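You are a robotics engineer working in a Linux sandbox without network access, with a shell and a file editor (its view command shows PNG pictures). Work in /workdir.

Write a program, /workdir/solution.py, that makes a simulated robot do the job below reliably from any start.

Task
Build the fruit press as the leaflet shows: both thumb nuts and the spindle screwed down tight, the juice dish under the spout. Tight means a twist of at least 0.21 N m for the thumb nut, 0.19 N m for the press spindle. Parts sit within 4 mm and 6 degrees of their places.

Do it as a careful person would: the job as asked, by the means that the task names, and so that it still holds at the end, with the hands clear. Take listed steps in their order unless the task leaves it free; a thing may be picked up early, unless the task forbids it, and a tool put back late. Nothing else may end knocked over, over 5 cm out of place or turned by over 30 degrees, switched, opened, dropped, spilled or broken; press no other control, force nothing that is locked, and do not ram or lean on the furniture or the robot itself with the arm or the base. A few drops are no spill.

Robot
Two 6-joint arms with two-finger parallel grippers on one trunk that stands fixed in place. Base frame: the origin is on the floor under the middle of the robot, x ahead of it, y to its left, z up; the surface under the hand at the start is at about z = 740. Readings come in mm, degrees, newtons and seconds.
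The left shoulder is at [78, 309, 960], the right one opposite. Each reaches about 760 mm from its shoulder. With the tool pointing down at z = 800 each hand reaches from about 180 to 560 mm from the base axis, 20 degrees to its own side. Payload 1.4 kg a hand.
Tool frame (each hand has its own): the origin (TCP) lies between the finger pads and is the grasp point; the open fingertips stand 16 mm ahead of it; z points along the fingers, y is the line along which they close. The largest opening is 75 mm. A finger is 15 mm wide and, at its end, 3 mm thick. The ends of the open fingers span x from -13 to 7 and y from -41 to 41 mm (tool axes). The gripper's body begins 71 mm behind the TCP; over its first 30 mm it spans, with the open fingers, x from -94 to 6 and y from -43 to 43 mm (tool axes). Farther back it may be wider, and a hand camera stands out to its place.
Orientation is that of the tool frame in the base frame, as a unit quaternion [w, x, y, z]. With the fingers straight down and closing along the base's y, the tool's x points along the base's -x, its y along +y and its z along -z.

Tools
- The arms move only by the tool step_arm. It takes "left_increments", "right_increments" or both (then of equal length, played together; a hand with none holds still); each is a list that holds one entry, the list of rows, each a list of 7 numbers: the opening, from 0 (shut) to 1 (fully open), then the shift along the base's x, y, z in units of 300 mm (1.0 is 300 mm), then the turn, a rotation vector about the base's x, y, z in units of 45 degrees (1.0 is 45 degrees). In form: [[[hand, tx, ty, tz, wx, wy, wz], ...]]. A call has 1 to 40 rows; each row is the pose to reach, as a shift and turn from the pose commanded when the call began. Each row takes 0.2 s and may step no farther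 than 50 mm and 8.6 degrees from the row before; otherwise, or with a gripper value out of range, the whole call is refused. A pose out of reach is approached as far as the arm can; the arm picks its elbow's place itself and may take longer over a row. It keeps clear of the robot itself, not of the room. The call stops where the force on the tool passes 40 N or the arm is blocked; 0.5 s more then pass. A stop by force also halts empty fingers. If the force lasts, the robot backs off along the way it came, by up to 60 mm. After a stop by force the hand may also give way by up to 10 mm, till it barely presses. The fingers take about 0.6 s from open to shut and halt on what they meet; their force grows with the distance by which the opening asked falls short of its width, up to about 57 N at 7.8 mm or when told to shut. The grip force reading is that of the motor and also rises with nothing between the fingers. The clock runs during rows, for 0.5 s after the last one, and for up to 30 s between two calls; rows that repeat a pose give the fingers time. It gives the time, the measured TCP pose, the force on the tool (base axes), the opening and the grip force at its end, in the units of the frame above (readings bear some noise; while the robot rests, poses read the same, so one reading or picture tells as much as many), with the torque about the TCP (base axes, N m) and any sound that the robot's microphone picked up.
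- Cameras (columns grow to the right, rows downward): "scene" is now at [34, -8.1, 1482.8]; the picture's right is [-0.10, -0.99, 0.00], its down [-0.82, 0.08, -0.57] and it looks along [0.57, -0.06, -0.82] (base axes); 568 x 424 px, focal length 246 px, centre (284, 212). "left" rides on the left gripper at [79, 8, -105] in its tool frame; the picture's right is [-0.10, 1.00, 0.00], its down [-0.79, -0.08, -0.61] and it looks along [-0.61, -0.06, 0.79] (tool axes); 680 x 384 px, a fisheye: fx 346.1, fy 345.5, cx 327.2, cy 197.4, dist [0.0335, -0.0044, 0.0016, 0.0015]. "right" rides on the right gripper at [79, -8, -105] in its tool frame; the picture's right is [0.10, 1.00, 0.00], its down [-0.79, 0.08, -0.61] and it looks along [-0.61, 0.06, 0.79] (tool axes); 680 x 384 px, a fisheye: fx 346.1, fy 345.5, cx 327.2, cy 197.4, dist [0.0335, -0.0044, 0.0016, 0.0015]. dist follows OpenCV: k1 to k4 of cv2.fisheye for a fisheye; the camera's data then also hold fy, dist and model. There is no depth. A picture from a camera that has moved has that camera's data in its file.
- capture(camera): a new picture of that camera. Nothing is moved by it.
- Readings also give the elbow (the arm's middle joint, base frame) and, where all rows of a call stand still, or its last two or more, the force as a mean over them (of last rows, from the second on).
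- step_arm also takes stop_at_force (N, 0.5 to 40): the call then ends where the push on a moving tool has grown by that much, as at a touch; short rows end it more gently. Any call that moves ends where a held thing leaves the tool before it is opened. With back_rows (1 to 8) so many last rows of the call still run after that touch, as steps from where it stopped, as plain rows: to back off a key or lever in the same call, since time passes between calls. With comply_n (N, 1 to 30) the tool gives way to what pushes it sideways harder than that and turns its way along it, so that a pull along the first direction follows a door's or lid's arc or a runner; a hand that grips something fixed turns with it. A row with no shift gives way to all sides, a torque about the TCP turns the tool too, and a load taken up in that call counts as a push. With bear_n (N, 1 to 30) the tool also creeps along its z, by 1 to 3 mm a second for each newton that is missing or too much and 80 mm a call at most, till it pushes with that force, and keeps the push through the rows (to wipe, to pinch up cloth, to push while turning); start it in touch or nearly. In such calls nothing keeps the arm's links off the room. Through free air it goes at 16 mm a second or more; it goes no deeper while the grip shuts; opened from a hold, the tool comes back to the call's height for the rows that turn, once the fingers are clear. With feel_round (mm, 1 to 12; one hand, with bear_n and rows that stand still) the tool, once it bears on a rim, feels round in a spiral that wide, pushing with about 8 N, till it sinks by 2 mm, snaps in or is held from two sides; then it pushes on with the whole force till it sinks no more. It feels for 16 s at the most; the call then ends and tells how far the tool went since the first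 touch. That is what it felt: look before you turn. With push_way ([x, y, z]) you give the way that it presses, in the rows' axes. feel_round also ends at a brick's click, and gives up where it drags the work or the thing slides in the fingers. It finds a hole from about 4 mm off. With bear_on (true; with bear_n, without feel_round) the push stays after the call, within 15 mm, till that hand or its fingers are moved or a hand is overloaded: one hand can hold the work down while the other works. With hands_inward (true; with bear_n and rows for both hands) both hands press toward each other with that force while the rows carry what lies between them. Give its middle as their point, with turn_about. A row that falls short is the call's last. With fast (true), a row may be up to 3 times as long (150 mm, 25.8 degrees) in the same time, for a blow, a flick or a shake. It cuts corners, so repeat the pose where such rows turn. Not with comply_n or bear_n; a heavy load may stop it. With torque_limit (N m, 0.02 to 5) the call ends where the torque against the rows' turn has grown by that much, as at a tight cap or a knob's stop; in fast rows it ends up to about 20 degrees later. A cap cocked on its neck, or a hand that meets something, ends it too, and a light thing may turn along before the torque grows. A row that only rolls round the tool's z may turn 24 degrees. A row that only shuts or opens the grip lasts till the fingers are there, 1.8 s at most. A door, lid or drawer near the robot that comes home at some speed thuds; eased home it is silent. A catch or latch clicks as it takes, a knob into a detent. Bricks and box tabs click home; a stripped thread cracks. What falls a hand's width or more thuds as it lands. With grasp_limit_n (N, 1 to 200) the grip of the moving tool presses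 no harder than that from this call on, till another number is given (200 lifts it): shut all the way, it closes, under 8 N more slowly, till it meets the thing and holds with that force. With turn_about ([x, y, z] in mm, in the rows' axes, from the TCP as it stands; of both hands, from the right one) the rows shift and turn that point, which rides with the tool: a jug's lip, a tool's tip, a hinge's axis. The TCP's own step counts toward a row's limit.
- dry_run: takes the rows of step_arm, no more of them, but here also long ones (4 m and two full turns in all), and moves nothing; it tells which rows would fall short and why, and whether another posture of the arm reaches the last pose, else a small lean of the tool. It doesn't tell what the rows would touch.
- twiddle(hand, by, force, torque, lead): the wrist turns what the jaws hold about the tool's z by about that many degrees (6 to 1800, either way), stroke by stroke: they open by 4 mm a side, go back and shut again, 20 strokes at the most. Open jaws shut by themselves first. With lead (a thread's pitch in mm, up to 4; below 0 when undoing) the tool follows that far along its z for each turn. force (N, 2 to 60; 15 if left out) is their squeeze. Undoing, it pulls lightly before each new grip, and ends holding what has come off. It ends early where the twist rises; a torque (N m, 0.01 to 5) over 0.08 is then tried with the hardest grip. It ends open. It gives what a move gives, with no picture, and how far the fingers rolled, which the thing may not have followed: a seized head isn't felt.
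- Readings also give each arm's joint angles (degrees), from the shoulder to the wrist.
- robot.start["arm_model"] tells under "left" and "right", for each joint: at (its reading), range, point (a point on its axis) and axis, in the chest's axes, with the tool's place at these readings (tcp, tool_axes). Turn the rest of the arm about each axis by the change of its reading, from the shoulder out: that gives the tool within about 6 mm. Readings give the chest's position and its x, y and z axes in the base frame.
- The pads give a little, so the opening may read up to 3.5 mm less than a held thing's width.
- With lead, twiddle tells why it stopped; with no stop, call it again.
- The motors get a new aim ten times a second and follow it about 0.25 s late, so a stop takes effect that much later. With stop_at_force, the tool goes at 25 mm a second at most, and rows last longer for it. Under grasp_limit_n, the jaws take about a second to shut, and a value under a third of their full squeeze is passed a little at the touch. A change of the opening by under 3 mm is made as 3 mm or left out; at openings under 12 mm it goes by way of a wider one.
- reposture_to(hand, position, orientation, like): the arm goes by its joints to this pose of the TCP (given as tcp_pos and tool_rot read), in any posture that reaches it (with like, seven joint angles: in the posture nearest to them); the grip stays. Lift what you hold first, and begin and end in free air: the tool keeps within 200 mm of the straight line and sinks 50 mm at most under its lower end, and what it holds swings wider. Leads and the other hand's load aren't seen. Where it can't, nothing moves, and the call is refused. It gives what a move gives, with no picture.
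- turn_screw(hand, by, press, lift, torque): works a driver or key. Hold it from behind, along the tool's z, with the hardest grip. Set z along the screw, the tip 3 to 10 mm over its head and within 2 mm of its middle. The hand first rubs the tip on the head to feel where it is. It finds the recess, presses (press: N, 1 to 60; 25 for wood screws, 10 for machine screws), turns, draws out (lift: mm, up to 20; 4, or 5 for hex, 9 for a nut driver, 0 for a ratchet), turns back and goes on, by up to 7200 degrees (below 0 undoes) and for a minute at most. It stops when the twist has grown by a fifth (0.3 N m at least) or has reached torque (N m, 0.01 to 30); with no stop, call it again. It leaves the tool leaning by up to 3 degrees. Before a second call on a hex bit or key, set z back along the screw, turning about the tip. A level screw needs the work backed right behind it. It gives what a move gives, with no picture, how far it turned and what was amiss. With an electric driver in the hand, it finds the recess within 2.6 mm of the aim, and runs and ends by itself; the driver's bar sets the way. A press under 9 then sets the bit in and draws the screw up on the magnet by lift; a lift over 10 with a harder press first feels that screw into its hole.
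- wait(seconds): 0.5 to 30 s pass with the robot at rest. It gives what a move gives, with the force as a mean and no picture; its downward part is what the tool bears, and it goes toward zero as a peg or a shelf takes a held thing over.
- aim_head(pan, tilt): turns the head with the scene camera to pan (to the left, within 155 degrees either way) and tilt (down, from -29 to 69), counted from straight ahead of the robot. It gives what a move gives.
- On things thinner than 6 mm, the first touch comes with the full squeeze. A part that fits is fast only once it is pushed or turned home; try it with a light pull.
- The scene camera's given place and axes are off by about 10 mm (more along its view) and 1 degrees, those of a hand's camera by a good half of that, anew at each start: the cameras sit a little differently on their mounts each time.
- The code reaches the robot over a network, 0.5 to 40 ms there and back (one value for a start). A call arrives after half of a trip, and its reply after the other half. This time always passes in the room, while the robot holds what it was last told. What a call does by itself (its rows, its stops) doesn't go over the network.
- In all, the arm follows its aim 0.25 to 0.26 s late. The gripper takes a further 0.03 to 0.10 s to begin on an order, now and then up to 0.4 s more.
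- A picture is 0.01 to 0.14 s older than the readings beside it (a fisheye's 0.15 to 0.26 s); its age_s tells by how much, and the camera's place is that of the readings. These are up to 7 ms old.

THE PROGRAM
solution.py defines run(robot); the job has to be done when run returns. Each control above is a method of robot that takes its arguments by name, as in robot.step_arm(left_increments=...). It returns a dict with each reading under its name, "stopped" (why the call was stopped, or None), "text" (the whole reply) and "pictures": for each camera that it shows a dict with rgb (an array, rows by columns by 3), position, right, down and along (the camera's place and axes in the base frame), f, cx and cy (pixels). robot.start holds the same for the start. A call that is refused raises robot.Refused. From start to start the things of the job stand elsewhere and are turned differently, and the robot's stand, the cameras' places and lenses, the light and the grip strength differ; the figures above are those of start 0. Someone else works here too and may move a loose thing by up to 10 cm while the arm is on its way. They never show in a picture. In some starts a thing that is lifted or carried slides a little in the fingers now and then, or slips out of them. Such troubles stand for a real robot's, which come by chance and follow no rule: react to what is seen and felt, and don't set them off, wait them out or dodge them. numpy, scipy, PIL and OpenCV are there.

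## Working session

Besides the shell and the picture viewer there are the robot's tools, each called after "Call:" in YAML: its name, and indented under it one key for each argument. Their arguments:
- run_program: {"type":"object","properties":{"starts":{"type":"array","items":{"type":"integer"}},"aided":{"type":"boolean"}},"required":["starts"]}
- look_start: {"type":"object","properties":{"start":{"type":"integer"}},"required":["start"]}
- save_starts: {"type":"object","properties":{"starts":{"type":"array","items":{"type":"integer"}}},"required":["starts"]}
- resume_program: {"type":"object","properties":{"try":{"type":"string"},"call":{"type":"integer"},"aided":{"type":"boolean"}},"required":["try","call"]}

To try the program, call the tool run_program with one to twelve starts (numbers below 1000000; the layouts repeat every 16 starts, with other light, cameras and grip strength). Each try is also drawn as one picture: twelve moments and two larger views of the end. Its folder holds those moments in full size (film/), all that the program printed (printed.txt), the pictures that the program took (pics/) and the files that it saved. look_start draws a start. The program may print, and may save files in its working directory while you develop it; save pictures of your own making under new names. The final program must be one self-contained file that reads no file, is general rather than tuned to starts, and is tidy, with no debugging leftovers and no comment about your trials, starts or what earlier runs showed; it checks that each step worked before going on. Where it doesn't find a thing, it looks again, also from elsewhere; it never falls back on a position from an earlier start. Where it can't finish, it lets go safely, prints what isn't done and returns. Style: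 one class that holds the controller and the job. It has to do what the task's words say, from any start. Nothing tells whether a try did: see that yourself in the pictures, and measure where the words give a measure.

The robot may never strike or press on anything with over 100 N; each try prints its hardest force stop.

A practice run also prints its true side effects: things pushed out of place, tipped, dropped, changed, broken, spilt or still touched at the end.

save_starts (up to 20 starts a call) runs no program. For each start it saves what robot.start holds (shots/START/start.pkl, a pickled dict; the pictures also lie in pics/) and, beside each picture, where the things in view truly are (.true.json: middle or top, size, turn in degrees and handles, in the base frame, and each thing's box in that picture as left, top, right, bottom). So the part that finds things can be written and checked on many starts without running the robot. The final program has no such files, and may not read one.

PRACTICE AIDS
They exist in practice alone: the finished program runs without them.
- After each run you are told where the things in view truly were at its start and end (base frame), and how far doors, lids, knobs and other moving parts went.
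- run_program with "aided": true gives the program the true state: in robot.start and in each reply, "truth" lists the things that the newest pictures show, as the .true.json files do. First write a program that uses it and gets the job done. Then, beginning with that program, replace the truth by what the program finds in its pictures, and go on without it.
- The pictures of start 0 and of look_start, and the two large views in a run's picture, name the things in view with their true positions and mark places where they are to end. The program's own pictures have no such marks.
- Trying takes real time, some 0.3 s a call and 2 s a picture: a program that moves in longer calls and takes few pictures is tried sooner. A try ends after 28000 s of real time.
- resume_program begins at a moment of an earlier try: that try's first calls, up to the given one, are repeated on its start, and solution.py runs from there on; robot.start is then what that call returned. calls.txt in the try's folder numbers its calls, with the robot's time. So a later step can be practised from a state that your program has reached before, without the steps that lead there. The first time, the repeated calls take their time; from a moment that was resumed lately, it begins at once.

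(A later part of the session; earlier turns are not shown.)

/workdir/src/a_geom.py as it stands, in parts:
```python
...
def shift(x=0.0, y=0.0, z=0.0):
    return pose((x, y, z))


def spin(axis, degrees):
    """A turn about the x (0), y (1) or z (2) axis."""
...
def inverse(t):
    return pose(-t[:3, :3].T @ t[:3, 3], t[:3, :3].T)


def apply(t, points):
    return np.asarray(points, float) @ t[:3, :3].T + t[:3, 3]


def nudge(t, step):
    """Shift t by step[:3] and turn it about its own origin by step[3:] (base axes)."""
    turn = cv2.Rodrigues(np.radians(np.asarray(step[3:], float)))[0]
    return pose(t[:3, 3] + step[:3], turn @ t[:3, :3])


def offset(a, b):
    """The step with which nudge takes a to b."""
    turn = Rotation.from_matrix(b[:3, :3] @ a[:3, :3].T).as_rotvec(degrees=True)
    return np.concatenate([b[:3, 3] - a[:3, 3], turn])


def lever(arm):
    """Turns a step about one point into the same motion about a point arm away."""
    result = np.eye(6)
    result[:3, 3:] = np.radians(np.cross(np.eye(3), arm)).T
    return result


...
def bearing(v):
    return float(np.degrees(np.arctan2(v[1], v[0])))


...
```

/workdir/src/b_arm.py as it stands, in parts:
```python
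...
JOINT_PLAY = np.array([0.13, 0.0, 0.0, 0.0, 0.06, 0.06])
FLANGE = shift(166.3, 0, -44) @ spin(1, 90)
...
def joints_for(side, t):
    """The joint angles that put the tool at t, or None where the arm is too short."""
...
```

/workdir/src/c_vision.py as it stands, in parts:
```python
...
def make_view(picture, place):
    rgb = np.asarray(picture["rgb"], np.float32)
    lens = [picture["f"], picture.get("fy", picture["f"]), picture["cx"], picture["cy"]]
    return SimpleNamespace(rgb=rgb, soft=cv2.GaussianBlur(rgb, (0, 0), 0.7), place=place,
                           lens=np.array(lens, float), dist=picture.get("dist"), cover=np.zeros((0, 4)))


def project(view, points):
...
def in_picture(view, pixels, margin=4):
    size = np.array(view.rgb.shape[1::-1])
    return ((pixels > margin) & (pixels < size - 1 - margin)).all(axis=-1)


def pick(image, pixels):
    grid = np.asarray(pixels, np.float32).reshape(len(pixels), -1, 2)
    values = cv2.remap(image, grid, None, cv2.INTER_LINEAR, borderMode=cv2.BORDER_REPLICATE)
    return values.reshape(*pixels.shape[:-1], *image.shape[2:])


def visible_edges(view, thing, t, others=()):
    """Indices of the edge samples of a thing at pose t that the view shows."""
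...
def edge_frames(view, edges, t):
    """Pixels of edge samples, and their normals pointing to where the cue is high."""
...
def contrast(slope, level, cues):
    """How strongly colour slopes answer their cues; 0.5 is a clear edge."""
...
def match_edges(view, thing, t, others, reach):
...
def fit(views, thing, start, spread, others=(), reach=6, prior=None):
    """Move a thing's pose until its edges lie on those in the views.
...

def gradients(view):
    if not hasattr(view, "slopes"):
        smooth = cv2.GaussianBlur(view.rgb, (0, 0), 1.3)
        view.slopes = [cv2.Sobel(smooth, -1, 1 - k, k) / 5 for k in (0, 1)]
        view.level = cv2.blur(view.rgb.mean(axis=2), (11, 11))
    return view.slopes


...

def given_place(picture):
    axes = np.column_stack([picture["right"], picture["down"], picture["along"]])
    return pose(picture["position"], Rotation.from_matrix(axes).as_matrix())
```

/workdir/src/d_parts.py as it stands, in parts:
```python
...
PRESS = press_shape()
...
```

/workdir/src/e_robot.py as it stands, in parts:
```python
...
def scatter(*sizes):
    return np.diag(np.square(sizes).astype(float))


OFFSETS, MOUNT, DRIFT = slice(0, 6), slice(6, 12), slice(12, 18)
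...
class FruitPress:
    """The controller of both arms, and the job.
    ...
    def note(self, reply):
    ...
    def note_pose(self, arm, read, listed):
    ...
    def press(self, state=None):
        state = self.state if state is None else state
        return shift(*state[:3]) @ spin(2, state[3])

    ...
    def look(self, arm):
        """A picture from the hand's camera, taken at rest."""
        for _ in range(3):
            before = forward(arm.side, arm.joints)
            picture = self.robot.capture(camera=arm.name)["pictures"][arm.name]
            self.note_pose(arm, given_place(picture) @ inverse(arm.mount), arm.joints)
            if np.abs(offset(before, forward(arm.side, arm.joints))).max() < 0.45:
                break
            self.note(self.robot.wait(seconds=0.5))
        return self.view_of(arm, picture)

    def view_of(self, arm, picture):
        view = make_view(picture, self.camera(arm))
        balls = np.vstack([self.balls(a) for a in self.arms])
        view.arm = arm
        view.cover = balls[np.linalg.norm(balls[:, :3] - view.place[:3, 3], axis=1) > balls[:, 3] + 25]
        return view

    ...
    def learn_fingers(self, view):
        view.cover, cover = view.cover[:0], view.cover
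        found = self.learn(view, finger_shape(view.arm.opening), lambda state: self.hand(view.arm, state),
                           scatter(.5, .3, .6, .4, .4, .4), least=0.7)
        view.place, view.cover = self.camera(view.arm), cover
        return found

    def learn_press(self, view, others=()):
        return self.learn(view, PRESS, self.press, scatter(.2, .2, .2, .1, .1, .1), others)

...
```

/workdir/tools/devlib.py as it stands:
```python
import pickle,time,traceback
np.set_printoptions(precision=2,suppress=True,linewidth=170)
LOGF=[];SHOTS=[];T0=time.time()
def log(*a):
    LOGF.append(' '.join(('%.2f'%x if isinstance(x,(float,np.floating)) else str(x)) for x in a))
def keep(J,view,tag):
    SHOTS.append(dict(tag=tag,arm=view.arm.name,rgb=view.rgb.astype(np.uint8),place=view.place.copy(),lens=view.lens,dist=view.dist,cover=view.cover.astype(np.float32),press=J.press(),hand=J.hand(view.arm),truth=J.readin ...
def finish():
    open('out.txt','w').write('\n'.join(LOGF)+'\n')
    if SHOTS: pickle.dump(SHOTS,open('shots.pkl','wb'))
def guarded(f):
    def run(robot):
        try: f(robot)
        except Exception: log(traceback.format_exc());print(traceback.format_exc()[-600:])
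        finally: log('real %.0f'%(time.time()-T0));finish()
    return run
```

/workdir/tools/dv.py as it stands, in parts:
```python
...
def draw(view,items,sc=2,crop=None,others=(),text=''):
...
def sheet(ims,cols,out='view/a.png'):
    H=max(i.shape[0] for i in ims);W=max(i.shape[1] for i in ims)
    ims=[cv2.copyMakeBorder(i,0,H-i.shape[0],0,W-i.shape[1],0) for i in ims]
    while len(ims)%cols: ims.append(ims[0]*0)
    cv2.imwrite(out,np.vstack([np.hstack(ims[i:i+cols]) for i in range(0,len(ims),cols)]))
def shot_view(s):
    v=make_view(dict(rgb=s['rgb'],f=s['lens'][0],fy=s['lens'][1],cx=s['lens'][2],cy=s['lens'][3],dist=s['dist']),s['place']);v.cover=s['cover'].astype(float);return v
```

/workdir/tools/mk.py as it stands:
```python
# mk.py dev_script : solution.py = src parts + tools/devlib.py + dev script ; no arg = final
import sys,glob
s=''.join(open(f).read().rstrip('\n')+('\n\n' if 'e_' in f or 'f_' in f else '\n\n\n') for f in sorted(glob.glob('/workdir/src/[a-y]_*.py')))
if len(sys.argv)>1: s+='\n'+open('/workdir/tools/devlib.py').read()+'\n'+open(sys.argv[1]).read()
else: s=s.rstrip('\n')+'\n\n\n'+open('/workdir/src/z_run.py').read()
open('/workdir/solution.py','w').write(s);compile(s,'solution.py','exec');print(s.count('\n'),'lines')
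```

View /workdir/view/a.png

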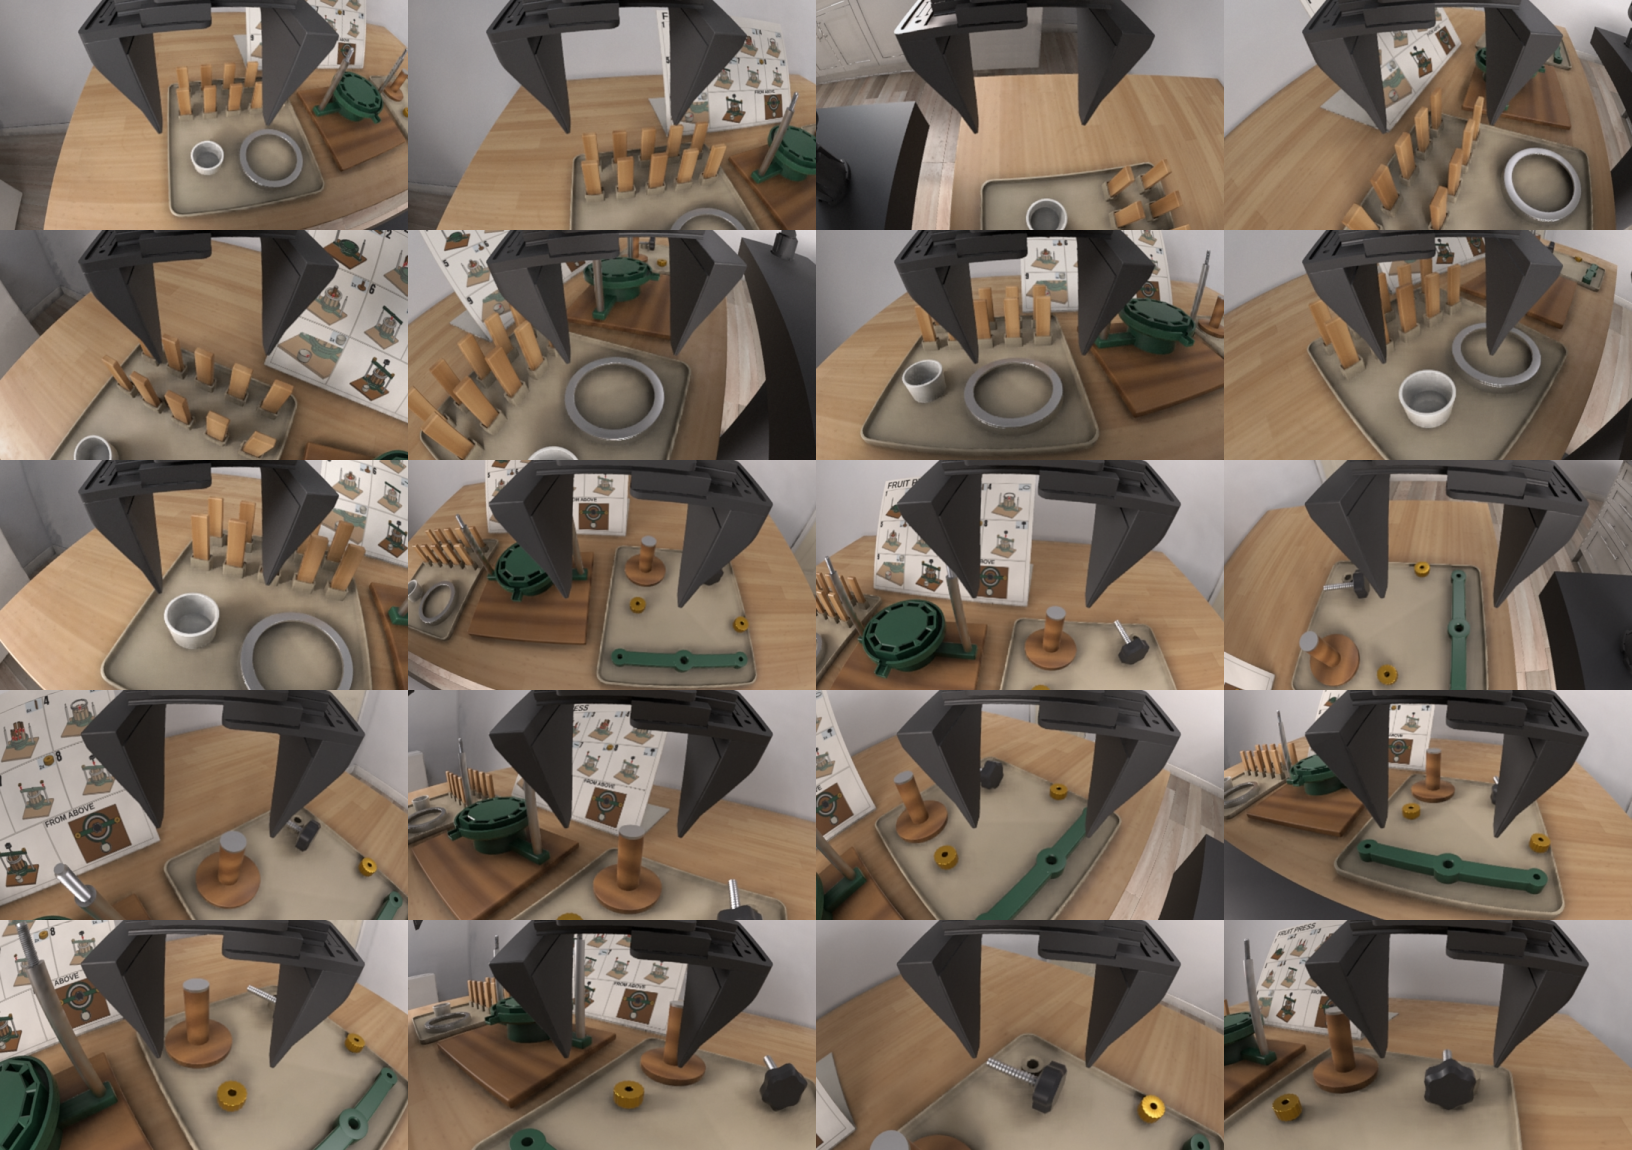

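```bash
cd /workdir
echo ok
```

```text
ok
```

Call:
run_program:
  starts: [2,5,7,10]
  aided: true

```text
start 2: the program ran to its end; ended at 128 s after 89 calls; force stops 0; side effects: none; picture: runs/009_start2/film.png
truly, at the start (base frame, mm): press base middle [507.0, 20.0, 836.0], turned -92.0 degrees; beech stave middle [576.0, 418.0, 787.0], turned -90.0 degrees; beech stave middle [576.0, 368.0, 787.0], turned -90.0 degrees; beech stave middle [576.0, 318.0, 787.0], turned -90.0 degrees; beech stave middle [576.0, 268.0, 787.0], turned -90.0 degrees; beech stave middle [576.0, 218.0, 787.0], turned -90.0 degrees; beech stave middle [511.0, 418.0, 787.0], turned -90.0 degrees; beech stave middle [511.0, 368.0, 787.0], turned -90.0 degrees; beech stave middle [511.0, 318.0, 787.0], turned -90.0 degrees; beech stave middle [511.0, 268.0, 787.0], turned -90.0 degrees; beech stave middle [511.0, 218.0, 787.0], turned -90.0 degrees; steel hoop middle [391.0, 268.0, 752.0], turned -90.0 degrees; pressing plate middle [538.0, -220.0, 789.0], turned -90.0 degrees; cross beam middle [343.0, -290.0, 753.0], turned -90.0 degrees; juice dish middle [374.0, 419.0, 761.0], turned -144.0 degrees; thumb nut middle [416.0, -169.0, 754.0], turned -87.0 degrees
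truly, at the end (base frame, mm): press base middle [507.0, 20.0, 836.0], turned -92.0 degrees; beech stave middle [576.0, 418.0, 787.0], turned -90.0 degrees; beech stave middle [576.0, 368.0, 787.0], turned -90.0 degrees; beech stave middle [576.0, 318.0, 787.0], turned -90.0 degrees; beech stave middle [576.0, 268.0, 787.0], turned -90.0 degrees; beech stave middle [576.0, 218.0, 787.0], turned -90.0 degrees; beech stave middle [511.0, 418.0, 787.0], turned -90.0 degrees; beech stave middle [511.0, 368.0, 787.0], turned -90.0 degrees; beech stave middle [511.0, 318.0, 787.0], turned -90.0 degrees; beech stave middle [511.0, 268.0, 787.0], turned -90.0 degrees; beech stave middle [511.0, 218.0, 787.0], turned -90.0 degrees; steel hoop middle [391.0, 268.0, 752.0], turned -90.0 degrees; pressing plate middle [538.0, -220.0, 789.0], turned -90.0 degrees; cross beam middle [343.0, -290.0, 753.0], turned -90.0 degrees; juice dish middle [374.0, 419.0, 761.0], turned -144.0 degrees; thumb nut middle [416.0, -169.0, 754.0], turned -87.0 degrees

start 5: the program ran to its end; ended at 106 s after 71 calls; force stops 0; side effects: none; picture: runs/009_start5/film.png
truly, at the start (base frame, mm): press base middle [439.0, -93.0, 836.0], turned 179.0 degrees; beech stave middle [516.0, 311.0, 787.0], turned -89.0 degrees; beech stave middle [517.0, 261.0, 787.0], turned -89.0 degrees; beech stave middle [518.0, 211.0, 787.0], turned -89.0 degrees; beech stave middle [519.0, 161.0, 787.0], turned -89.0 degrees; beech stave middle [520.0, 111.0, 787.0], turned -89.0 degrees; beech stave middle [451.0, 309.0, 787.0], turned -89.0 degrees; beech stave middle [452.0, 259.0, 787.0], turned -89.0 degrees; beech stave middle [453.0, 209.0, 787.0], turned -89.0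 degrees; beech stave middle [454.0, 159.0, 787.0], turned -89.0 degrees; beech stave middle [455.0, 109.0, 787.0], turned -89.0 degrees; steel hoop middle [334.0, 157.0, 752.0], turned -89.0 degrees; pressing plate middle [488.0, -320.0, 789.0], turned -90.0 degrees; cross beam middle [293.0, -390.0, 753.0], turned -90.0 degrees; juice dish middle [309.0, 275.0, 761.0], turned -161.0 degrees; thumb nut middle [230.0, -444.0, 749.0], turned -55.0 degrees
truly, at the end (base frame, mm): press base middle [439.0, -93.0, 836.0], turned 179.0 degrees; beech stave middle [516.0, 311.0, 787.0], turned -89.0 degrees; beech stave middle [517.0, 261.0, 787.0], turned -89.0 degrees; beech stave middle [518.0, 211.0, 787.0], turned -89.0 degrees; beech stave middle [519.0, 161.0, 787.0], turned -89.0 degrees; beech stave middle [520.0, 111.0, 787.0], turned -89.0 degrees; beech stave middle [451.0, 309.0, 787.0], turned -89.0 degrees; beech stave middle [452.0, 259.0, 787.0], turned -89.0 degrees; beech stave middle [453.0, 209.0, 787.0], turned -89.0 degrees; beech stave middle [454.0, 159.0, 787.0], turned -89.0 degrees; beech stave middle [455.0, 109.0, 787.0], turned -89.0 degrees; steel hoop middle [334.0, 157.0, 752.0], turned -89.0 degrees; pressing plate middle [488.0, -320.0, 789.0], turned -90.0 degrees; cross beam middle [293.0, -390.0, 753.0], turned -90.0 degrees; juice dish middle [309.0, 275.0, 761.0], turned -161.0 degrees; thumb nut middle [230.0, -444.0, 749.0], turned -55.0 degrees
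lution.py", line 780, in travel
    if self.send(arm, [*path, goal], opening):
       ~~~~~~~~~^^^^^^^^^^^^^^^^^^^^^^^^^^^^^
  File "solution.py", line 692, in send
    reply = self.note(self.robot.step_arm(**{arm.name + "_increments": [rows]}, **options))
                      ~~~~~~~~~~~~~~~~~~~^^^^^^^^^^^^^^^^^^^^^^^^^^^^^^^^^^^^^^^^^^^^^^^^^
           ~~~~~~~~~~~~^^
Refused: row 1 steps farther than a row can; nothing moved

start 7: the program ran to its end; ended at 133 s after 97 calls; force stops 0; side effects: none; picture: runs/009_start7/film.png
truly, at the start (base frame, mm): press base middle [433.0, -40.0, 836.0], turned -90.0 degrees; beech stave middle [512.0, 365.0, 787.0], turned -87.0 degrees; beech stave middle [514.0, 315.0, 787.0], turned -87.0 degrees; beech stave middle [517.0, 265.0, 787.0], turned -87.0 degrees; beech stave middle [520.0, 215.0, 787.0], turned -87.0 degrees; beech stave middle [523.0, 166.0, 787.0], turned -87.0 degrees; beech stave middle [447.0, 362.0, 787.0], turned -87.0 degrees; beech stave middle [450.0, 312.0, 787.0], turned -87.0 degrees; beech stave middle [452.0, 262.0, 787.0], turned -87.0 degrees; beech stave middle [455.0, 212.0, 787.0], turned -87.0 degrees; beech stave middle [458.0, 162.0, 787.0], turned -87.0 degrees; steel hoop middle [336.0, 186.0, 752.0], turned -30.0 degrees; pressing plate middle [505.0, -255.0, 789.0], turned -90.0 degrees; cross beam middle [310.0, -326.0, 753.0], turned -90.0 degrees; juice dish middle [379.0, 369.0, 761.0], turned -112.0 degrees; thumb nut middle [416.0, -212.0, 754.0], turned 129.0 degrees
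truly, at the end (base frame, mm): press base middle [433.0, -40.0, 836.0], turned -90.0 degrees; beech stave middle [512.0, 365.0, 787.0], turned -87.0 degrees; beech stave middle [514.0, 315.0, 787.0], turned -87.0 degrees; beech stave middle [517.0, 265.0, 787.0], turned -87.0 degrees; beech stave middle [520.0, 215.0, 787.0], turned -87.0 degrees; beech stave middle [523.0, 166.0, 787.0], turned -87.0 degrees; beech stave middle [447.0, 362.0, 787.0], turned -87.0 degrees; beech stave middle [450.0, 312.0, 787.0], turned -87.0 degrees; beech stave middle [452.0, 262.0, 787.0], turned -87.0 degrees; beech stave middle [455.0, 212.0, 787.0], turned -87.0 degrees; beech stave middle [458.0, 162.0, 787.0], turned -87.0 degrees; steel hoop middle [336.0, 186.0, 752.0], turned -30.0 degrees; pressing plate middle [505.0, -255.0, 789.0], turned -90.0 degrees; cross beam middle [310.0, -326.0, 753.0], turned -90.0 degrees; juice dish middle [379.0, 369.0, 761.0], turned -112.0 degrees; thumb nut middle [416.0, -212.0, 754.0], turned 129.0 degrees

start 10: the program ran to its end; ended at 136 s after 102 calls; force stops 0; side effects: none; picture: runs/009_start10/film.png
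truly, at the start (base frame, mm): press base middle [449.0, 8.0, 836.0], turned -96.0 degrees; beech stave middle [576.0, 407.0, 787.0], turned -93.0 degrees; beech stave middle [573.0, 357.0, 787.0], turned -93.0 degrees; beech stave middle [571.0, 307.0, 787.0], turned -93.0 degrees; beech stave middle [568.0, 257.0, 787.0], turned -93.0 degrees; beech stave middle [566.0, 207.0, 787.0], turned -93.0 degrees; beech stave middle [511.0, 410.0, 787.0], turned -93.0 degrees; beech stave middle [508.0, 360.0, 787.0], turned -93.0 degrees; beech stave middle [506.0, 310.0, 787.0], turned -93.0 degrees; beech stave middle [503.0, 260.0, 787.0], turned -93.0 degrees; beech stave middle [501.0, 210.0, 787.0], turned -93.0 degrees; steel hoop middle [383.0, 266.0, 752.0], turned -93.0 degrees; pressing plate middle [538.0, -220.0, 789.0], turned -90.0 degrees; cross beam middle [343.0, -290.0, 753.0], turned -90.0 degrees; juice dish middle [426.0, 397.0, 761.0], turned -162.0 degrees; thumb nut middle [280.0, -266.0, 749.0], turned 83.0 degrees
truly, at the end (base frame, mm): press base middle [449.0, 8.0, 836.0], turned -96.0 degrees; beech stave middle [576.0, 407.0, 787.0], turned -93.0 degrees; beech stave middle [573.0, 357.0, 787.0], turned -93.0 degrees; beech stave middle [571.0, 307.0, 787.0], turned -93.0 degrees; beech stave middle [568.0, 257.0, 787.0], turned -93.0 degrees; beech stave middle [566.0, 207.0, 787.0], turned -93.0 degrees; beech stave middle [511.0, 410.0, 787.0], turned -93.0 degrees; beech stave middle [508.0, 360.0, 787.0], turned -93.0 degrees; beech stave middle [506.0, 310.0, 787.0], turned -93.0 degrees; beech stave middle [503.0, 260.0, 787.0], turned -93.0 degrees; beech stave middle [501.0, 210.0, 787.0], turned -93.0 degrees; steel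 hoop middle [383.0, 266.0, 752.0], turned -93.0 degrees; pressing plate middle [538.0, -220.0, 789.0], turned -90.0 degrees; cross beam middle [343.0, -290.0, 753.0], turned -90.0 degrees; juice dish middle [426.0, 397.0, 761.0], turned -162.0 degrees; thumb nut middle [280.0, -266.0, 749.0], turned 83.0 degrees
```

```bash
cd /workdir && for s in 2 5 7 10; do echo == $s; grep -v "^  \|^Trace" runs/009_start$s/out.txt | cut -c1-130; done; tail -3 runs/009_start5/calls.txt
```

```text
== 2
press [564.87  15.96 811.    -2.91] [[507.0, 20.0, 836.0]]
left True True [ 7.81 -5.45  6.12 -0.03 -2.01  0.08] [-2.11  0.09  2.3  -0.01 -0.07 -0.03]
left True True [ 1.94  1.32  0.32 -0.15 -0.3  -0.06] [-0.26 -0.37  1.06  0.06 -0.3   0.04]
left True True [ 0.91 -2.22  2.09 -0.4  -0.27  0.41] [ 1.4   1.87 -3.01  0.23  0.48  0.01]
left True True [ 1.74 -0.76  0.87 -0.14 -0.16  0.01] [-0.11 -0.81 -2.81  0.18  0.29  0.12]
left True True [-0.8  -0.29 -0.32 -0.    0.12 -0.07] [ 0.31  1.4   2.24 -0.18 -0.11 -0.22]
right True True [ 4.08 23.19 11.82  2.64 -1.64  3.66] [ 1.06 -0.93  2.49  0.18 -0.15 -0.27]
right True True [ 2.01  0.65 -0.09  0.14 -0.21  0.36] [-0.9  -0.71  3.04  0.05 -0.25 -0.1 ]
right True True [-0.42 -1.13  1.34  0.37 -0.11 -0.32] [-0.01 -1.43 -3.47 -0.46  0.43  0.07]
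right True True [ 2.08  2.15  1.43 -0.   -0.37  0.4 ] [-0.89  0.54 -2.74 -0.31  0.25 -0.15]
right True True [ 0.47  0.3  -0.85  0.09  0.09  0.09] [ 0.46  0.42  2.13  0.34 -0.22  0.22]
[535.61  14.62 811.25  -2.66] [[-0.18 -0.1   0.7   1.25 -1.14 -0.58]
 [-2.91  5.43 13.16  0.04  0.54 -0.15]
 [ 0.   -0.    0.   -0.   -0.   -0.  ]
 [-0.12  0.34  0.17  2.96  2.62  3.24]
 [ 1.22  0.73  3.37 -0.38 -0.18  0.38]
 [-0.    0.    0.   -0.   -0.   -0.  ]] sim 128.20
real 81
== 5
press [ 441.44 -117.01  811.    -89.83] [[439.0, -93.0, 836.0]]
left True True [-1.83 -6.42  3.74 -1.18  0.45  0.7 ] [-0.56  1.2   1.8   0.01  0.13  0.27]
left True True [-5.17 -3.73 -0.94  0.53  0.22  0.72] [-0.75 -0.04  1.53 -0.17 -0.33 -0.03]
left True True [-1.16 -0.81  2.6  -0.46 -0.    0.53] [ 1.53  0.09  2.76 -0.28 -0.14 -0.17]
left True True [-3.01 -2.15  0.47 -0.18  0.02 -0.23] [ 1.65 -0.91  4.86 -0.27 -0.42  0.11]
left True True [ 0.58  1.04 -0.63  0.09  0.08  0.1 ] [ 0.67  0.86  0.93 -0.35 -0.34 -0.14]
right True True [ 2.45  0.78  5.56 -0.08 -1.19 -0.4 ] [-1.29 -0.66  2.51 -0.29  0.03 -0.01]
right True True [ 4.52  2.43 -2.79 -0.45 -0.42  0.74] [-0.69 -0.29  0.45 -0.2  -0.3  -0.23]
right True True [-0.06  0.43  0.64  0.24 -0.37 -0.31] [-0.37 -0.73 -1.35 -0.24  0.31  0.05]
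right True True [ 1.58  1.14  0.98  0.02 -0.14  0.04] [ 0.72  0.26 -0.88 -0.43  0.06 -0.14]
right True True [-0.    0.72 -0.71  0.07  0.17  0.04] [-0.31  0.18  0.96 -0.1  -0.1   0.06]
Refused: row 1 steps farther than a row can; nothing moved

real 67
== 7
press [482.51 -44.66 811.    -0.19] [[433.0, -40.0, 836.0]]
left True False [ 0.  0.  0.  0. -0. -0.] [-1.08  0.65  1.95  0.08 -0.06  0.04]
left True True [-6.4   1.18  1.4  -0.22  0.98  0.55] [-0.96 -0.51  1.69 -0.14 -0.02  0.06]
left True True [-2.19 -3.28  3.31 -2.17 -0.53  3.49] [ 0.63  0.78 -1.9   0.3   0.49 -0.13]
left True True [ 2.46 -1.69  0.99 -0.14 -0.15  0.17] [-0.39 -0.77 -2.09  0.27  0.27  0.18]
left True True [ 0.67 -0.23 -1.38 -0.17  0.23  0.1 ] [ 1.48  0.54  1.18 -0.34  0.16 -0.11]
right True True [-4.12 -2.36 -1.49 -0.63  0.29  0.08] [-0.4  -0.99  1.78 -0.07  0.22 -0.16]
right True True [ 1.27  1.26 -0.13 -0.13 -0.24  0.23] [-0.04  0.01  1.72  0.12 -0.28  0.  ]
right True True [ 0.75  0.46  1.97  0.45 -0.21 -0.26] [ 0.64 -0.32 -2.3  -0.24  0.55  0.14]
right True True [ 0.53  0.47  0.35  0.13  0.1  -0.01] [-0.61 -0.18 -1.79 -0.26  0.51 -0.11]
right True True [-0.39  0.32 -0.46 -0.03  0.12  0.14] [ 0.4  -0.53  1.8   0.2  -0.3   0.17]
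[471.29 -41.63 810.59  -0.78] [[ 0.07  0.3   0.37 -1.01 -0.3  -4.21]
 [-0.42  2.04  3.34 -0.    0.47  0.16]
 [-0.   -0.    0.    0.   -0.   -0.  ]
 [-0.59 -0.43  0.82 -0.75 -0.64 -0.41]
 [-6.24  5.15 -0.52 -0.3  -0.6  -0.43]
 [ 0.    0.    0.    0.   -0.   -0.  ]] sim 133.50
real 84
== 10
press [484.27   9.39 811.    -4.98] [[449.0, 8.0, 836.0]]
left True True [ 7.16 -3.6   6.01  0.94 -2.21 -1.59] [-1.28  2.07 -0.4  -0.04  0.14  0.17]
left True True [ 0.65 -0.86  0.08  0.28 -0.34  0.27] [-0.43  0.1   2.8  -0.21 -0.24  0.05]
left True True [ 0.69 -0.27  2.15 -0.37 -0.3   0.51] [ 0.61  0.93 -2.4   0.24  0.29 -0.26]
left True True [ 0.28 -0.88  0.5  -0.11 -0.03 -0.03] [ 1.06  0.71 -1.29  0.15  0.16  0.28]
left True True [-0.09  0.29  0.14 -0.    0.07 -0.1 ] [ 1.59  0.35  1.12 -0.27 -0.12  0.21]
right True True [11.15 26.   18.12  2.45 -3.7   2.06] [ 0.84 -2.79  0.78  0.03  0.02 -0.11]
right True True [ 3.67  1.42 -0.68  0.24 -0.73  0.37] [-1.12  0.01  1.82  0.04 -0.37 -0.08]
right True True [ 0.27  0.19  1.92  0.26 -0.21 -0.32] [ 0.06 -0.05 -2.9  -0.28  0.47  0.02]
right True True [ 1.54  1.    1.09  0.04 -0.11 -0.04] [-1.17  0.54 -2.79 -0.32  0.38 -0.13]
right True True [ 0.59  0.13 -0.54  0.02  0.03  0.04] [ 1.19 -0.11  2.23  0.38 -0.29  0.11]
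[476.95  -1.1  812.37  -6.41] [[-0.35 -0.2   0.82  0.87 -2.21  0.28]
 [10.23  2.79 -6.93 -0.29  0.21 -0.22]
 [-0.   -0.   -0.   -0.   -0.    0.  ]
 [-1.55  1.17 -0.62  4.55 -0.05  0.84]
 [ 2.   -5.07  2.83 -0.01  0.16 -0.12]
 [-0.   -0.    0.   -0.   -0.   -0.  ]] sim 135.50
real 88
68 103.4 s capture
69 105.5 s step_arm
70 105.5 s capture
```

```bash
cd /workdir && cat > tools/t.py <<'E'
exec(open('/workdir/tools/dv.py').read())
S=pickle.load(open('runs/009_start7/shots.pkl','rb'));ims=[]
for s in S[:3]:
    v=shot_view(s);f=fit([v],PRESS,s['press'],scatter(.01,.01,.01,.01,.01,.01));print(f.share,f.count)
    ims.append(draw(v,[(PRESS,s['press'])],2,(150,0,530,260)))
S=pickle.load(open('runs/009_start5/shots.pkl','rb'))
for s in S[-3:]: print(s['tag'],s['hand'][:3,3],s['place'][:3,3],joints_for(-1,s['hand']))
ims.append(cv2.resize(S[-1]['rgb'][::-1,::-1,::-1],(760,430)))
sheet(ims,2)
E
python tools/t.py; ls runs/009_start5 runs/009_start5/film | head -30
```

```text
0.20614035087719298 94
0.5504807692307693 229
0.8141809290953546 333
cross beam [ 270.9  -342.39  878.06] [ 198.55 -259.81  974.02] [-13.39  -8.52 135.17  45.25  97.44  41.88]
cross beam [ 219.84 -394.97  868.72] [  99.36 -426.89  944.39] [-34.41 -23.06 148.2   39.09  76.03 -41.27]
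thumb nut [ 221.21 -391.82  888.97] [ 102.35 -363.48  968.54] [-33.66 -24.33 144.15  42.53  82.97  -9.79]
runs/009_start5:
calls.txt
film
film.png
out.txt
pics
printed.txt
shots.pkl
solution.py

runs/009_start5/film:
00_0s.png
01_5s.png
02_12s.png
03_26s.png
04_38s.png
05_46s.png
06_61s.png
07_67s.png
08_78s.png
09_92s.png
10_100s.png
11_106s.png
```

View /workdir/view/a.png

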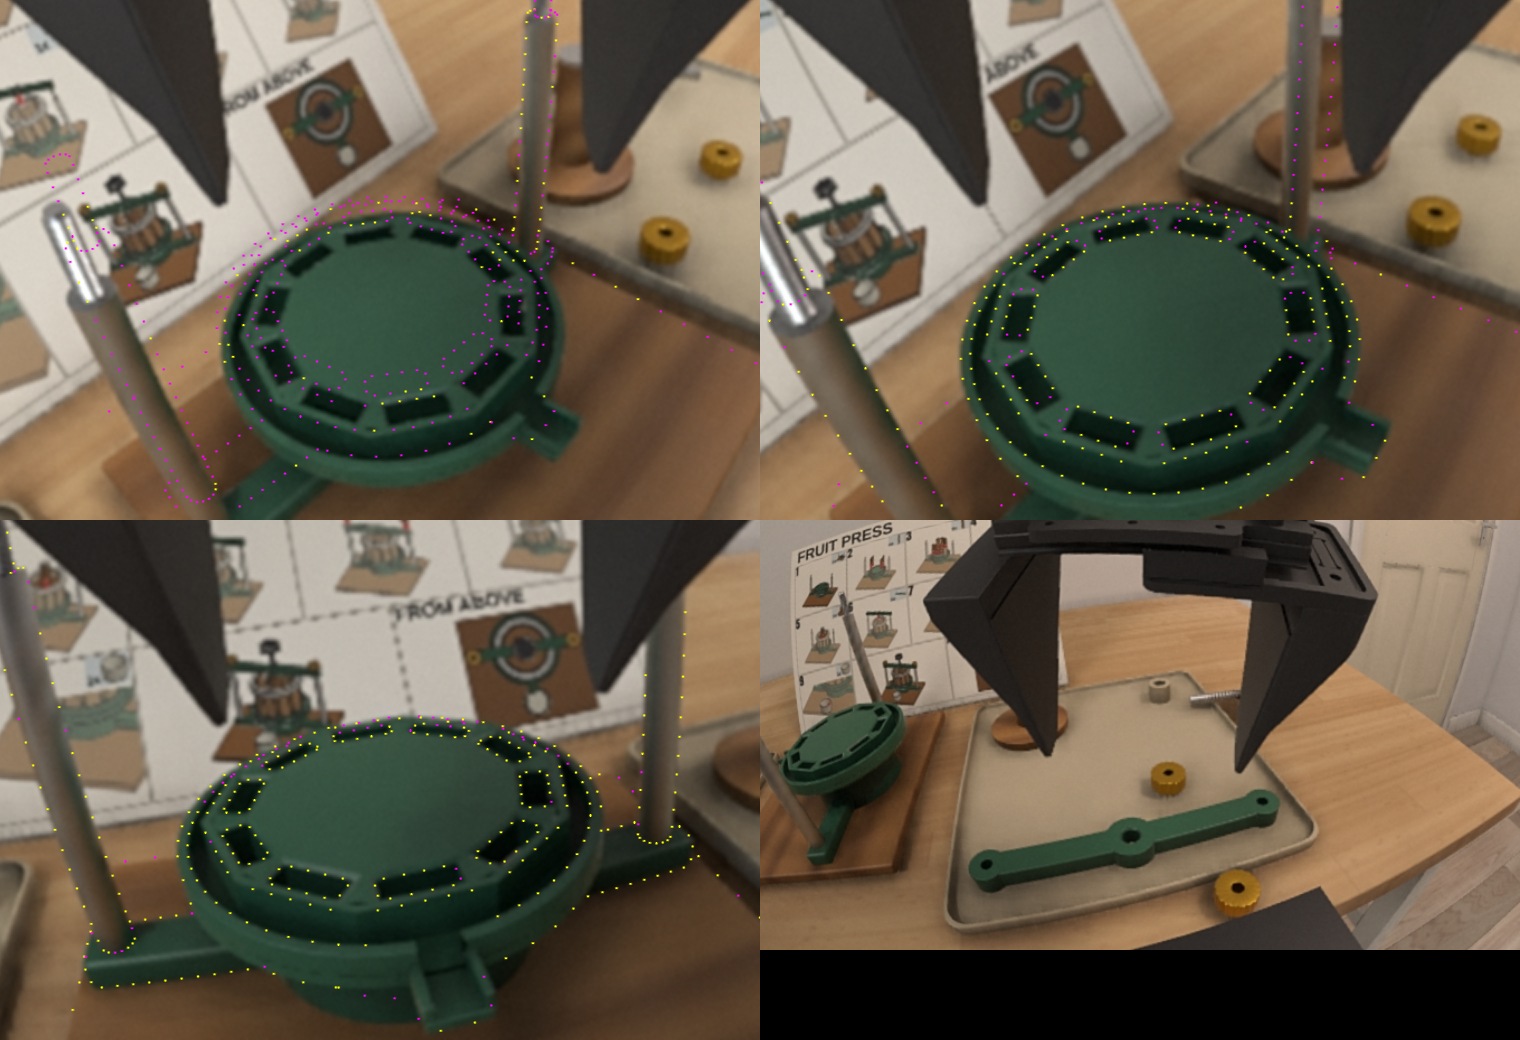

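```bash
cd /workdir && python - <<'E'
s=open('src/c_vision.py').read()
a=s.index("def gradients(view):");b=s.index("def given_place(")
s=s[:a]+'''def gradients(view, blur):
    """Colour slopes along columns and rows, and the brightness, after blurring."""
    if blur not in view.slopes:
        smooth = cv2.GaussianBlur(view.rgb, (0, 0), blur)
        view.slopes[blur] = (*(cv2.Sobel(smooth, -1, 1 - k, k) * blur / 6.5 for k in (0, 1)),
                             cv2.blur(view.rgb.mean(axis=2), (11, 11)))
    return view.slopes[blur]


def search(view, thing, start, steps, others=(), gap=1.7, most=160):
    """How well the thing's edges are found after each of the steps from start, gap pixels apart."""
    index = visible_edges(view, thing, start, others)
    if len(index) < 6:
        return np.zeros(len(steps))
    edges = thing.edges[index[np.linspace(0, len(index) - 1, min(most, len(index))).astype(int)]]
    _, normals = edge_frames(view, edges, start)
    arms = edges[:, :3] @ start[:3, :3].T
    turns = Rotation.from_rotvec(steps[:, 3:], degrees=True).as_matrix()
    grid = project(view, ((arms @ turns.transpose(0, 2, 1)).transpose(1, 0, 2) + start[:3, 3] + steps[:, :3]))
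    across, down, level = gradients(view, max(1.3, round(0.45 * gap)))
    slope = pick(across, grid) * normals[:, :1, None] + pick(down, grid) * normals[:, 1:, None]
    merit = contrast(slope, pick(level, grid), edges[:, 15])
    return np.where(in_picture(view, grid, 1), merit, 0.15).mean(axis=0)


def locate(views, thing, start, spread, others=(), tries=3):
    """As fit, but first search the whole range that spread allows, from coarse to fine."""
    best, centre, scope = None, start, spread
    while True:
        match = next(filter(None, (match_edges(v, thing, centre, others, 1) for v in views)), None)
        if match is None:
            return best or fit(views, thing, start, spread, others)
        root = np.linalg.cholesky(scope)
        _, sizes, ways = np.linalg.svd(match.rates @ root / np.sqrt(len(match.rates)), full_matrices=False)
        gap = 1.7
        while np.prod(2 * np.floor(2.8 * sizes / gap) + 1) > 12000:
            gap *= 1.1
        ticks = [np.arange(-n, n + 1) * gap / max(s, 1e-6) for s, n in zip(sizes, np.floor(2.8 * sizes / gap))]
        draws = np.array(list(itertools.product(*ticks)))
        draws = draws[np.linalg.norm(draws, axis=1) < 3.2]
        steps = draws @ ways @ root.T
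        merit = np.mean([search(v, thing, centre, steps, others, gap) for v in views], axis=0)
        merit -= 0.002 * (draws ** 2).sum(axis=1)
        for _ in range(tries * (1 + (gap > 2.5))):
            if merit.max() > -1:
                top = merit.argmax()
                result = fit(views, thing, nudge(centre, steps[top]), spread, others, 3 + gap, start)
                best = result if best is None or result.share > best.share else best
                merit[np.linalg.norm((draws - draws[top]) * sizes, axis=1) < 1.8 * gap] = -2
        if gap < 2:
            return best
        root = root @ ways.T * np.minimum(1, 0.8 * gap / np.maximum(sizes, 1e-6))
        centre, scope = best.pose, root @ root.T


'''+s[b:]
s=s.replace("cover=np.zeros((0, 4)))","slopes={},\n                           cover=np.zeros((0, 4)))")
open('src/c_vision.py','w').write(s)
E
cat > tools/t.py <<'E'
exec(open('/workdir/tools/dv.py').read())
rng=np.random.default_rng(1);R=[]
for run in ('008_start4','009_start2','009_start5','009_start7','009_start10'):
    for s in [s for s in pickle.load(open(f'runs/{run}/shots.pkl','rb')) if s['tag']=='press'][2::2]:
        v=shot_view(s);L=lever(s['press'][:3,3]-s['hand'][:3,3]-[0,0,150])
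        sp=L@scatter(20,20,20,3,3,3)@L.T;ref=fit([v],PRESS,s['press'],sp)
        for k in range(4):
            t0=time.time();f=locate([v],PRESS,nudge(ref.pose,np.linalg.cholesky(sp)@rng.normal(size=6)),sp);e=offset(ref.pose,f.pose)
            R.append([ref.share,f.share,np.abs(e[:3]).max(),np.abs(e[3:]).max(),time.time()-t0])
R=np.array(R);bad=(R[:,2]>1.5)|(R[:,3]>.7);print(len(R),'bad',bad.sum(),'t',R[:,4].mean(),'ref share min',R[:,0].min());print(R[bad])
E
python tools/t.py
```

```text
Still running in the background as job /tmp/bash_jobs.1000/2379e9c2db55 (pid 2498).
```

```bash
kill -- -$(cat /tmp/bash_jobs.1000/2379e9c2db55/pid); cd /workdir && python - <<'E'
s=open('src/c_vision.py').read()
s=s.replace("    while True:\n        match = next(","    for _ in range(3):\n        match = next(")
s=s.replace("        if gap < 2:\n            return best\n","        if gap < 2.2:\n            break\n")
s=s.replace("0.8 * gap / np.maximum(sizes, 1e-6))\n        centre, scope = best.pose, root @ root.T\n","0.55 * gap / np.maximum(sizes, 1e-6))\n        centre, scope = best.pose, root @ root.T\n    return best\n")
open('src/c_vision.py','w').write(s)
E
timeout 300 python tools/t.py
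```

```text
80 bad 1 t 0.3515240401029587 ref share min 0.75
[[0.81 0.74 0.44 0.72 0.32]]
```

```bash
cd /workdir && cat > tools/kin4.py <<'E'
exec(open('/workdir/tools/dv.py').read())
def truthW(s):
    T=[t for t in json.load(open(f'shots/{s}/pics/000_scene.true.json'))['things'] if t['name']=='press base'][0]
    return shift(*T['centre'][:2],812)@spin(2,T['yaw']+90)@shift(36.2)
if not os.path.exists('view/kin4.pkl'):
    O=[];FM={}
    def add(s,J,a,v,W):
        f=fit([v],PRESS,W,scatter(30,30,30,10,10,10),(),3);R=np.eye(6);R[:3,:3]=R[3:,3:]=v.place[:3,:3].T
        O.append(dict(s=s,side=a.side,q=a.joints.copy(),play=a.play.copy(),mount=a.mount,z=inverse(v.place)@f.pose,cov=R@f.spread@R.T))
    for s in (0,3,4,11,2,5,7,10):
        S=pickle.load(open(f'shots/{s}/start.pkl','rb'));J=FruitPress(SimpleNamespace(start=S));W=truthW(s);J.state[:4]=[*W[:3,3],bearing(W[:,0])]
        for a in J.arms: J.learn_fingers(J.view_of(a,S['pictures'][a.name]))
        if s in(0,3,4,11):
            for l in pickle.load(open(f'runs/005_start{s}/log.pkl','rb'))[1:]:
                if l[1]=='scene': continue
                a=J.left if l[1]=='left' else J.right;J.note(l[3]);J.note_pose(a,given_place(l[2])@inverse(a.mount),a.joints);v=J.view_of(a,l[2])
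                if J.learn_press(v): add(s,J,a,v,J.press())
        if s not in(0,3,11):
            d='runs/008_start4' if s==4 else f'runs/009_start{s}';P=[(cv2.imread(f)[:,:,::-1],json.load(open(f[:-4]+'.json'))) for f in sorted(glob.glob(d+'/pics/*t.png'))]
            for sh in [x for x in pickle.load(open(d+'/shots.pkl','rb')) if x['tag']=='press']:
                c=[c for im,c in P if np.abs(im.astype(int)-sh['rgb']).mean()<.5]
                if not c: continue
                c=c[0];c=c.get('camera',c) if isinstance(c.get('camera'),dict) else c;a=J.left if sh['arm']=='left' else J.right
                G=given_place(c);J.note_pose(a,G@inverse(a.mount),joints_for(a.side,G@inverse(a.mount)));v=J.view_of(a,{**c,'rgb':sh['rgb']})
                if J.learn_press(v): add(s,J,a,v,J.press())
        for a in J.arms: FM[s,a.side]=J.state[a.part[MOUNT]].copy()
    pickle.dump((O,FM),open('view/kin4.pkl','wb'))
O,FM=pickle.load(open('view/kin4.pkl','rb'))
LK=[None,shift(20),shift(z=264),shift(245,0,60),shift(74),np.eye(4)]
def fkp(side,q,L):
    Jn=[spin(2,-side*q[0]),spin(1,q[1]),spin(1,q[2]-90),spin(1,q[3]),spin(2,side*(q[4]-90)),spin(0,-side*q[5])];T=np.eye(4)
    for j in range(6): T=T@(LK[j] if j else shift(60,300*side,960))@(nudge(np.eye(4),L[6*j:6*j+6]) if L[6*j:6*j+6].any() else np.eye(4))@Jn[j]
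    return T@FLANGE
MASS=[(1,1.47,(0,0,132)),(2,.98,(121,0,54)),(3,.467,(60,0,0)),(4,.40,(35,0,0)),(5,.75,(75,0,-8))]
def torque(s,q):
    T=[shift(60,300*s,960)@spin(2,-s*q[0])]
    for X in (shift(20)@spin(1,q[1]),shift(z=264)@spin(1,q[2]-90),shift(245,0,60)@spin(1,q[3]),shift(74)@spin(2,s*(q[4]-90)),spin(0,-s*q[5])): T.append(T[-1]@X)
    A=[-s*T[0][:3,2],T[1][:3,1],T[2][:3,1],T[3][:3,1],s*T[4][:3,2],-s*T[5][:3,0]];t=np.zeros(6)
    for k,m,c in MASS:
        for j in range(k+1): t[j]+=A[j]@np.cross(apply(T[k],c)-T[j][:3,3],[0,0,-9.81*m])/1000
    return t
for o in O: o['tau']=torque(o['side'],o['q']);o['Wh']=np.linalg.inv(np.linalg.cholesky(o['cov']+scatter(.25,.25,.4,.08,.08,.08)))
def solve(common={},per={},wsd=(.5,.5,.5)):
    P={'z':(np.zeros(1),np.array([3.]))}
    for k,sd in common.items(): P[k]=(np.zeros(len(sd)),np.array(sd,float))
    for o in O:
        P['w',o['s']]=(np.zeros(3),np.array(wsd));g=o['s'],o['side']
        P[('q',*g)]=(np.zeros(6),np.full(6,2.5));P[('m',*g)]=(np.zeros(6),np.array([.7,.5,.8,.4,.4,.4]))
        for k,sd in per.items(): P[(k,*g)]=(np.zeros(len(sd)),np.array(sd,float))
    idx={};n=0
    for k,(x,_) in P.items(): idx[k]=np.arange(n,n+len(x));n+=len(x)
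    x=np.zeros(n);sd=np.concatenate([v[1] for v in P.values()]);Ws={s:truthW(s) for s in {o['s'] for o in O}}
    def res(o,x):
        g=o['s'],o['side'];get=lambda k,n:(x[idx[k]] if k in idx else np.zeros(n))+(x[idx[(k,*g)]] if (k,*g) in idx else 0)
        q=o['q']+get('q',6)+get('k',6)*o['tau']+get('t',6)*np.tanh(o['tau']/.05)+o['play']/np.maximum(JOINT_PLAY,1e-9)*(JOINT_PLAY+get('b',6))+get('g',6)*(o['q']-[0,30,60,70,90,0])/100
        C=fkp(o['side'],q,get('L',36))@nudge(o['mount'],FM[g]+get('m',6));w=x[idx['w',o['s']]]
        return offset(o['z'],inverse(C)@nudge(Ws[o['s']],[w[0],w[1],x[0],0,0,w[2]]))
    for it in range(4):
        H=np.diag(1/sd**2);b=-x/sd**2;E=[]
        for o in O:
            ii=np.concatenate([v for k,v in idx.items() if isinstance(k,str) or k[1:] in((o['s'],),(o['s'],o['side']))]);e=res(o,x);E.append(np.r_[e,o['Wh']@e])
            if it==3: continue
            if it<2:
                Jm=[]
                for i in ii: x[i]+=1e-3;Jm.append((res(o,x)-e)/1e-3);x[i]-=1e-3
                o['J']=o['Wh']@np.array(Jm).T
            r=o['Wh']@e;w=1/(1+(r/3)**2)**.5 if it else np.ones(6);H[np.ix_(ii,ii)]+=o['J'].T@(o['J']*w[:,None]);b[ii]-=o['J'].T@(r*w)
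        if it<3: x+=np.linalg.solve(H,b);Hs=H
    E=np.array(E);print(list(common),list(per),'chi %.2f'%np.sqrt((E[:,6:]**2).mean()),'rms',E[:,:6].std(0),'z %.2f'%x[0],'w rms',np.array([x[v] for k,v in idx.items() if k[0]=='w']).std(0))
    s_=np.sqrt(np.diag(np.linalg.inv(Hs)))
    for k in common: print('  ',k,x[idx[k]].reshape(-1,6),'+-',s_[idx[k]][:6])
    for k in ['q',*per]: A=np.array([x[v] for kk,v in idx.items() if kk[0]==k and not isinstance(kk,str)]);print('   per',k,'mean',A.mean(0)[:6],'sd',A.std(0)[:6])
E
cat > tools/t.py <<'E'
exec(open('/workdir/tools/kin4.py').read())
print(len(O))
K=[.001,.3,.5,2,3,3]
solve()
solve(dict(k=K,t=[.001,.001,.001,.5,.5,.5],b=[.1,.001,.001,.001,.1,.1]))
solve(dict(k=K,t=[.001,.001,.001,.5,.5,.5]),dict(g=[1]*6))
solve(dict(k=K,t=[.001,.001,.001,.5,.5,.5]),dict(L=[2,2,2,.4,.4,.001]+[.001]*30))
solve(dict(k=K,t=[.001,.001,.001,.5,.5,.5]),dict(k=[.001,.05,.1,.5,.5,.5]))
E
timeout 550 python tools/t.py
```

```text
258
[] [] chi 1.43 rms [0.6  0.74 0.8  0.24 0.18 0.14] z -0.89 w rms [3.29 2.46 0.81]
   per q mean [-0.56  0.57  0.21  0.51 -0.47 -0.75] sd [0.76 0.65 0.73 1.85 1.18 2.1 ]
['k', 't', 'b'] [] chi 1.33 rms [0.59 0.66 0.85 0.23 0.18 0.14] z -2.44 w rms [3.23 2.49 0.79]
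   k [[ 0.   -0.02  0.06  0.26  0.82  0.31]] +- [0.   0.   0.03 0.04 0.11 2.88]
   t [[ 0.    0.   -0.    0.03  0.02  0.17]] +- [0.   0.   0.   0.01 0.01 0.17]
   b [[-0.01  0.    0.    0.   -0.02 -0.04]] +- [0.   0.   0.   0.   0.01 0.01]
   per q mean [-0.58  0.94 -0.48  0.67 -0.43 -0.8 ] sd [0.76 0.68 0.67 1.79 1.17 2.09]
['k', 't'] ['g'] chi 1.08 rms [0.51 0.44 0.55 0.24 0.19 0.11] z -1.12 w rms [1.28 0.33 0.7 ]
   k [[ 0.    0.04 -0.    0.19  0.88  0.06]] +- [0.   0.02 0.04 0.07 0.23 2.88]
   t [[ 0.    0.   -0.    0.07  0.02  0.03]] +- [0.   0.   0.   0.01 0.01 0.18]
   per q mean [-0.54  0.38 -0.73  1.09 -0.39 -0.86] sd [0.47 1.38 1.81 2.3  1.15 2.09]
   per g mean [-0.08  0.11  0.86  0.32  0.29 -0.08] sd [0.91 0.73 0.59 0.37 0.41 0.25]
['k', 't'] ['L'] chi 0.91 rms [0.46 0.39 0.6  0.13 0.13 0.09] z -1.70 w rms [0.54 0.21 0.58]
   k [[ 0.   -0.01  0.01  0.28  0.52  0.07]] +- [0.   0.01 0.03 0.05 0.11 2.88]
   t [[0.   0.   0.   0.06 0.05 0.04]] +- [0.   0.   0.   0.01 0.01 0.17]
   per q mean [-0.41  0.58  0.11  0.65 -0.6  -0.6 ] sd [0.58 0.36 0.53 2.08 1.19 2.16]
   per L mean [ 2.54 -0.57  0.05  0.03 -0.34  0.  ] sd [5.49 2.47 1.78 0.33 0.26 0.  ]
['k', 't'] ['k'] chi 1.20 rms [0.58 0.51 0.71 0.24 0.17 0.12] z -2.93 w rms [2.11 1.17 0.75]
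   k [[ 0.   -0.03  0.08  0.28  0.74  0.07]] +- [0.   0.01 0.05 0.13 0.17 2.88]
   t [[ 0.    0.   -0.    0.05  0.01  0.05]] +- [0.   0.   0.   0.01 0.01 0.17]
   per q mean [-0.58  1.1  -0.6   0.57 -0.42 -0.84] sd [0.69 1.72 1.7  2.09 1.14 2.09]
   per k mean [ 0. -0.  0.  0.  0.  0.] sd [0.   0.07 0.09 0.22 0.53 0.03]
```

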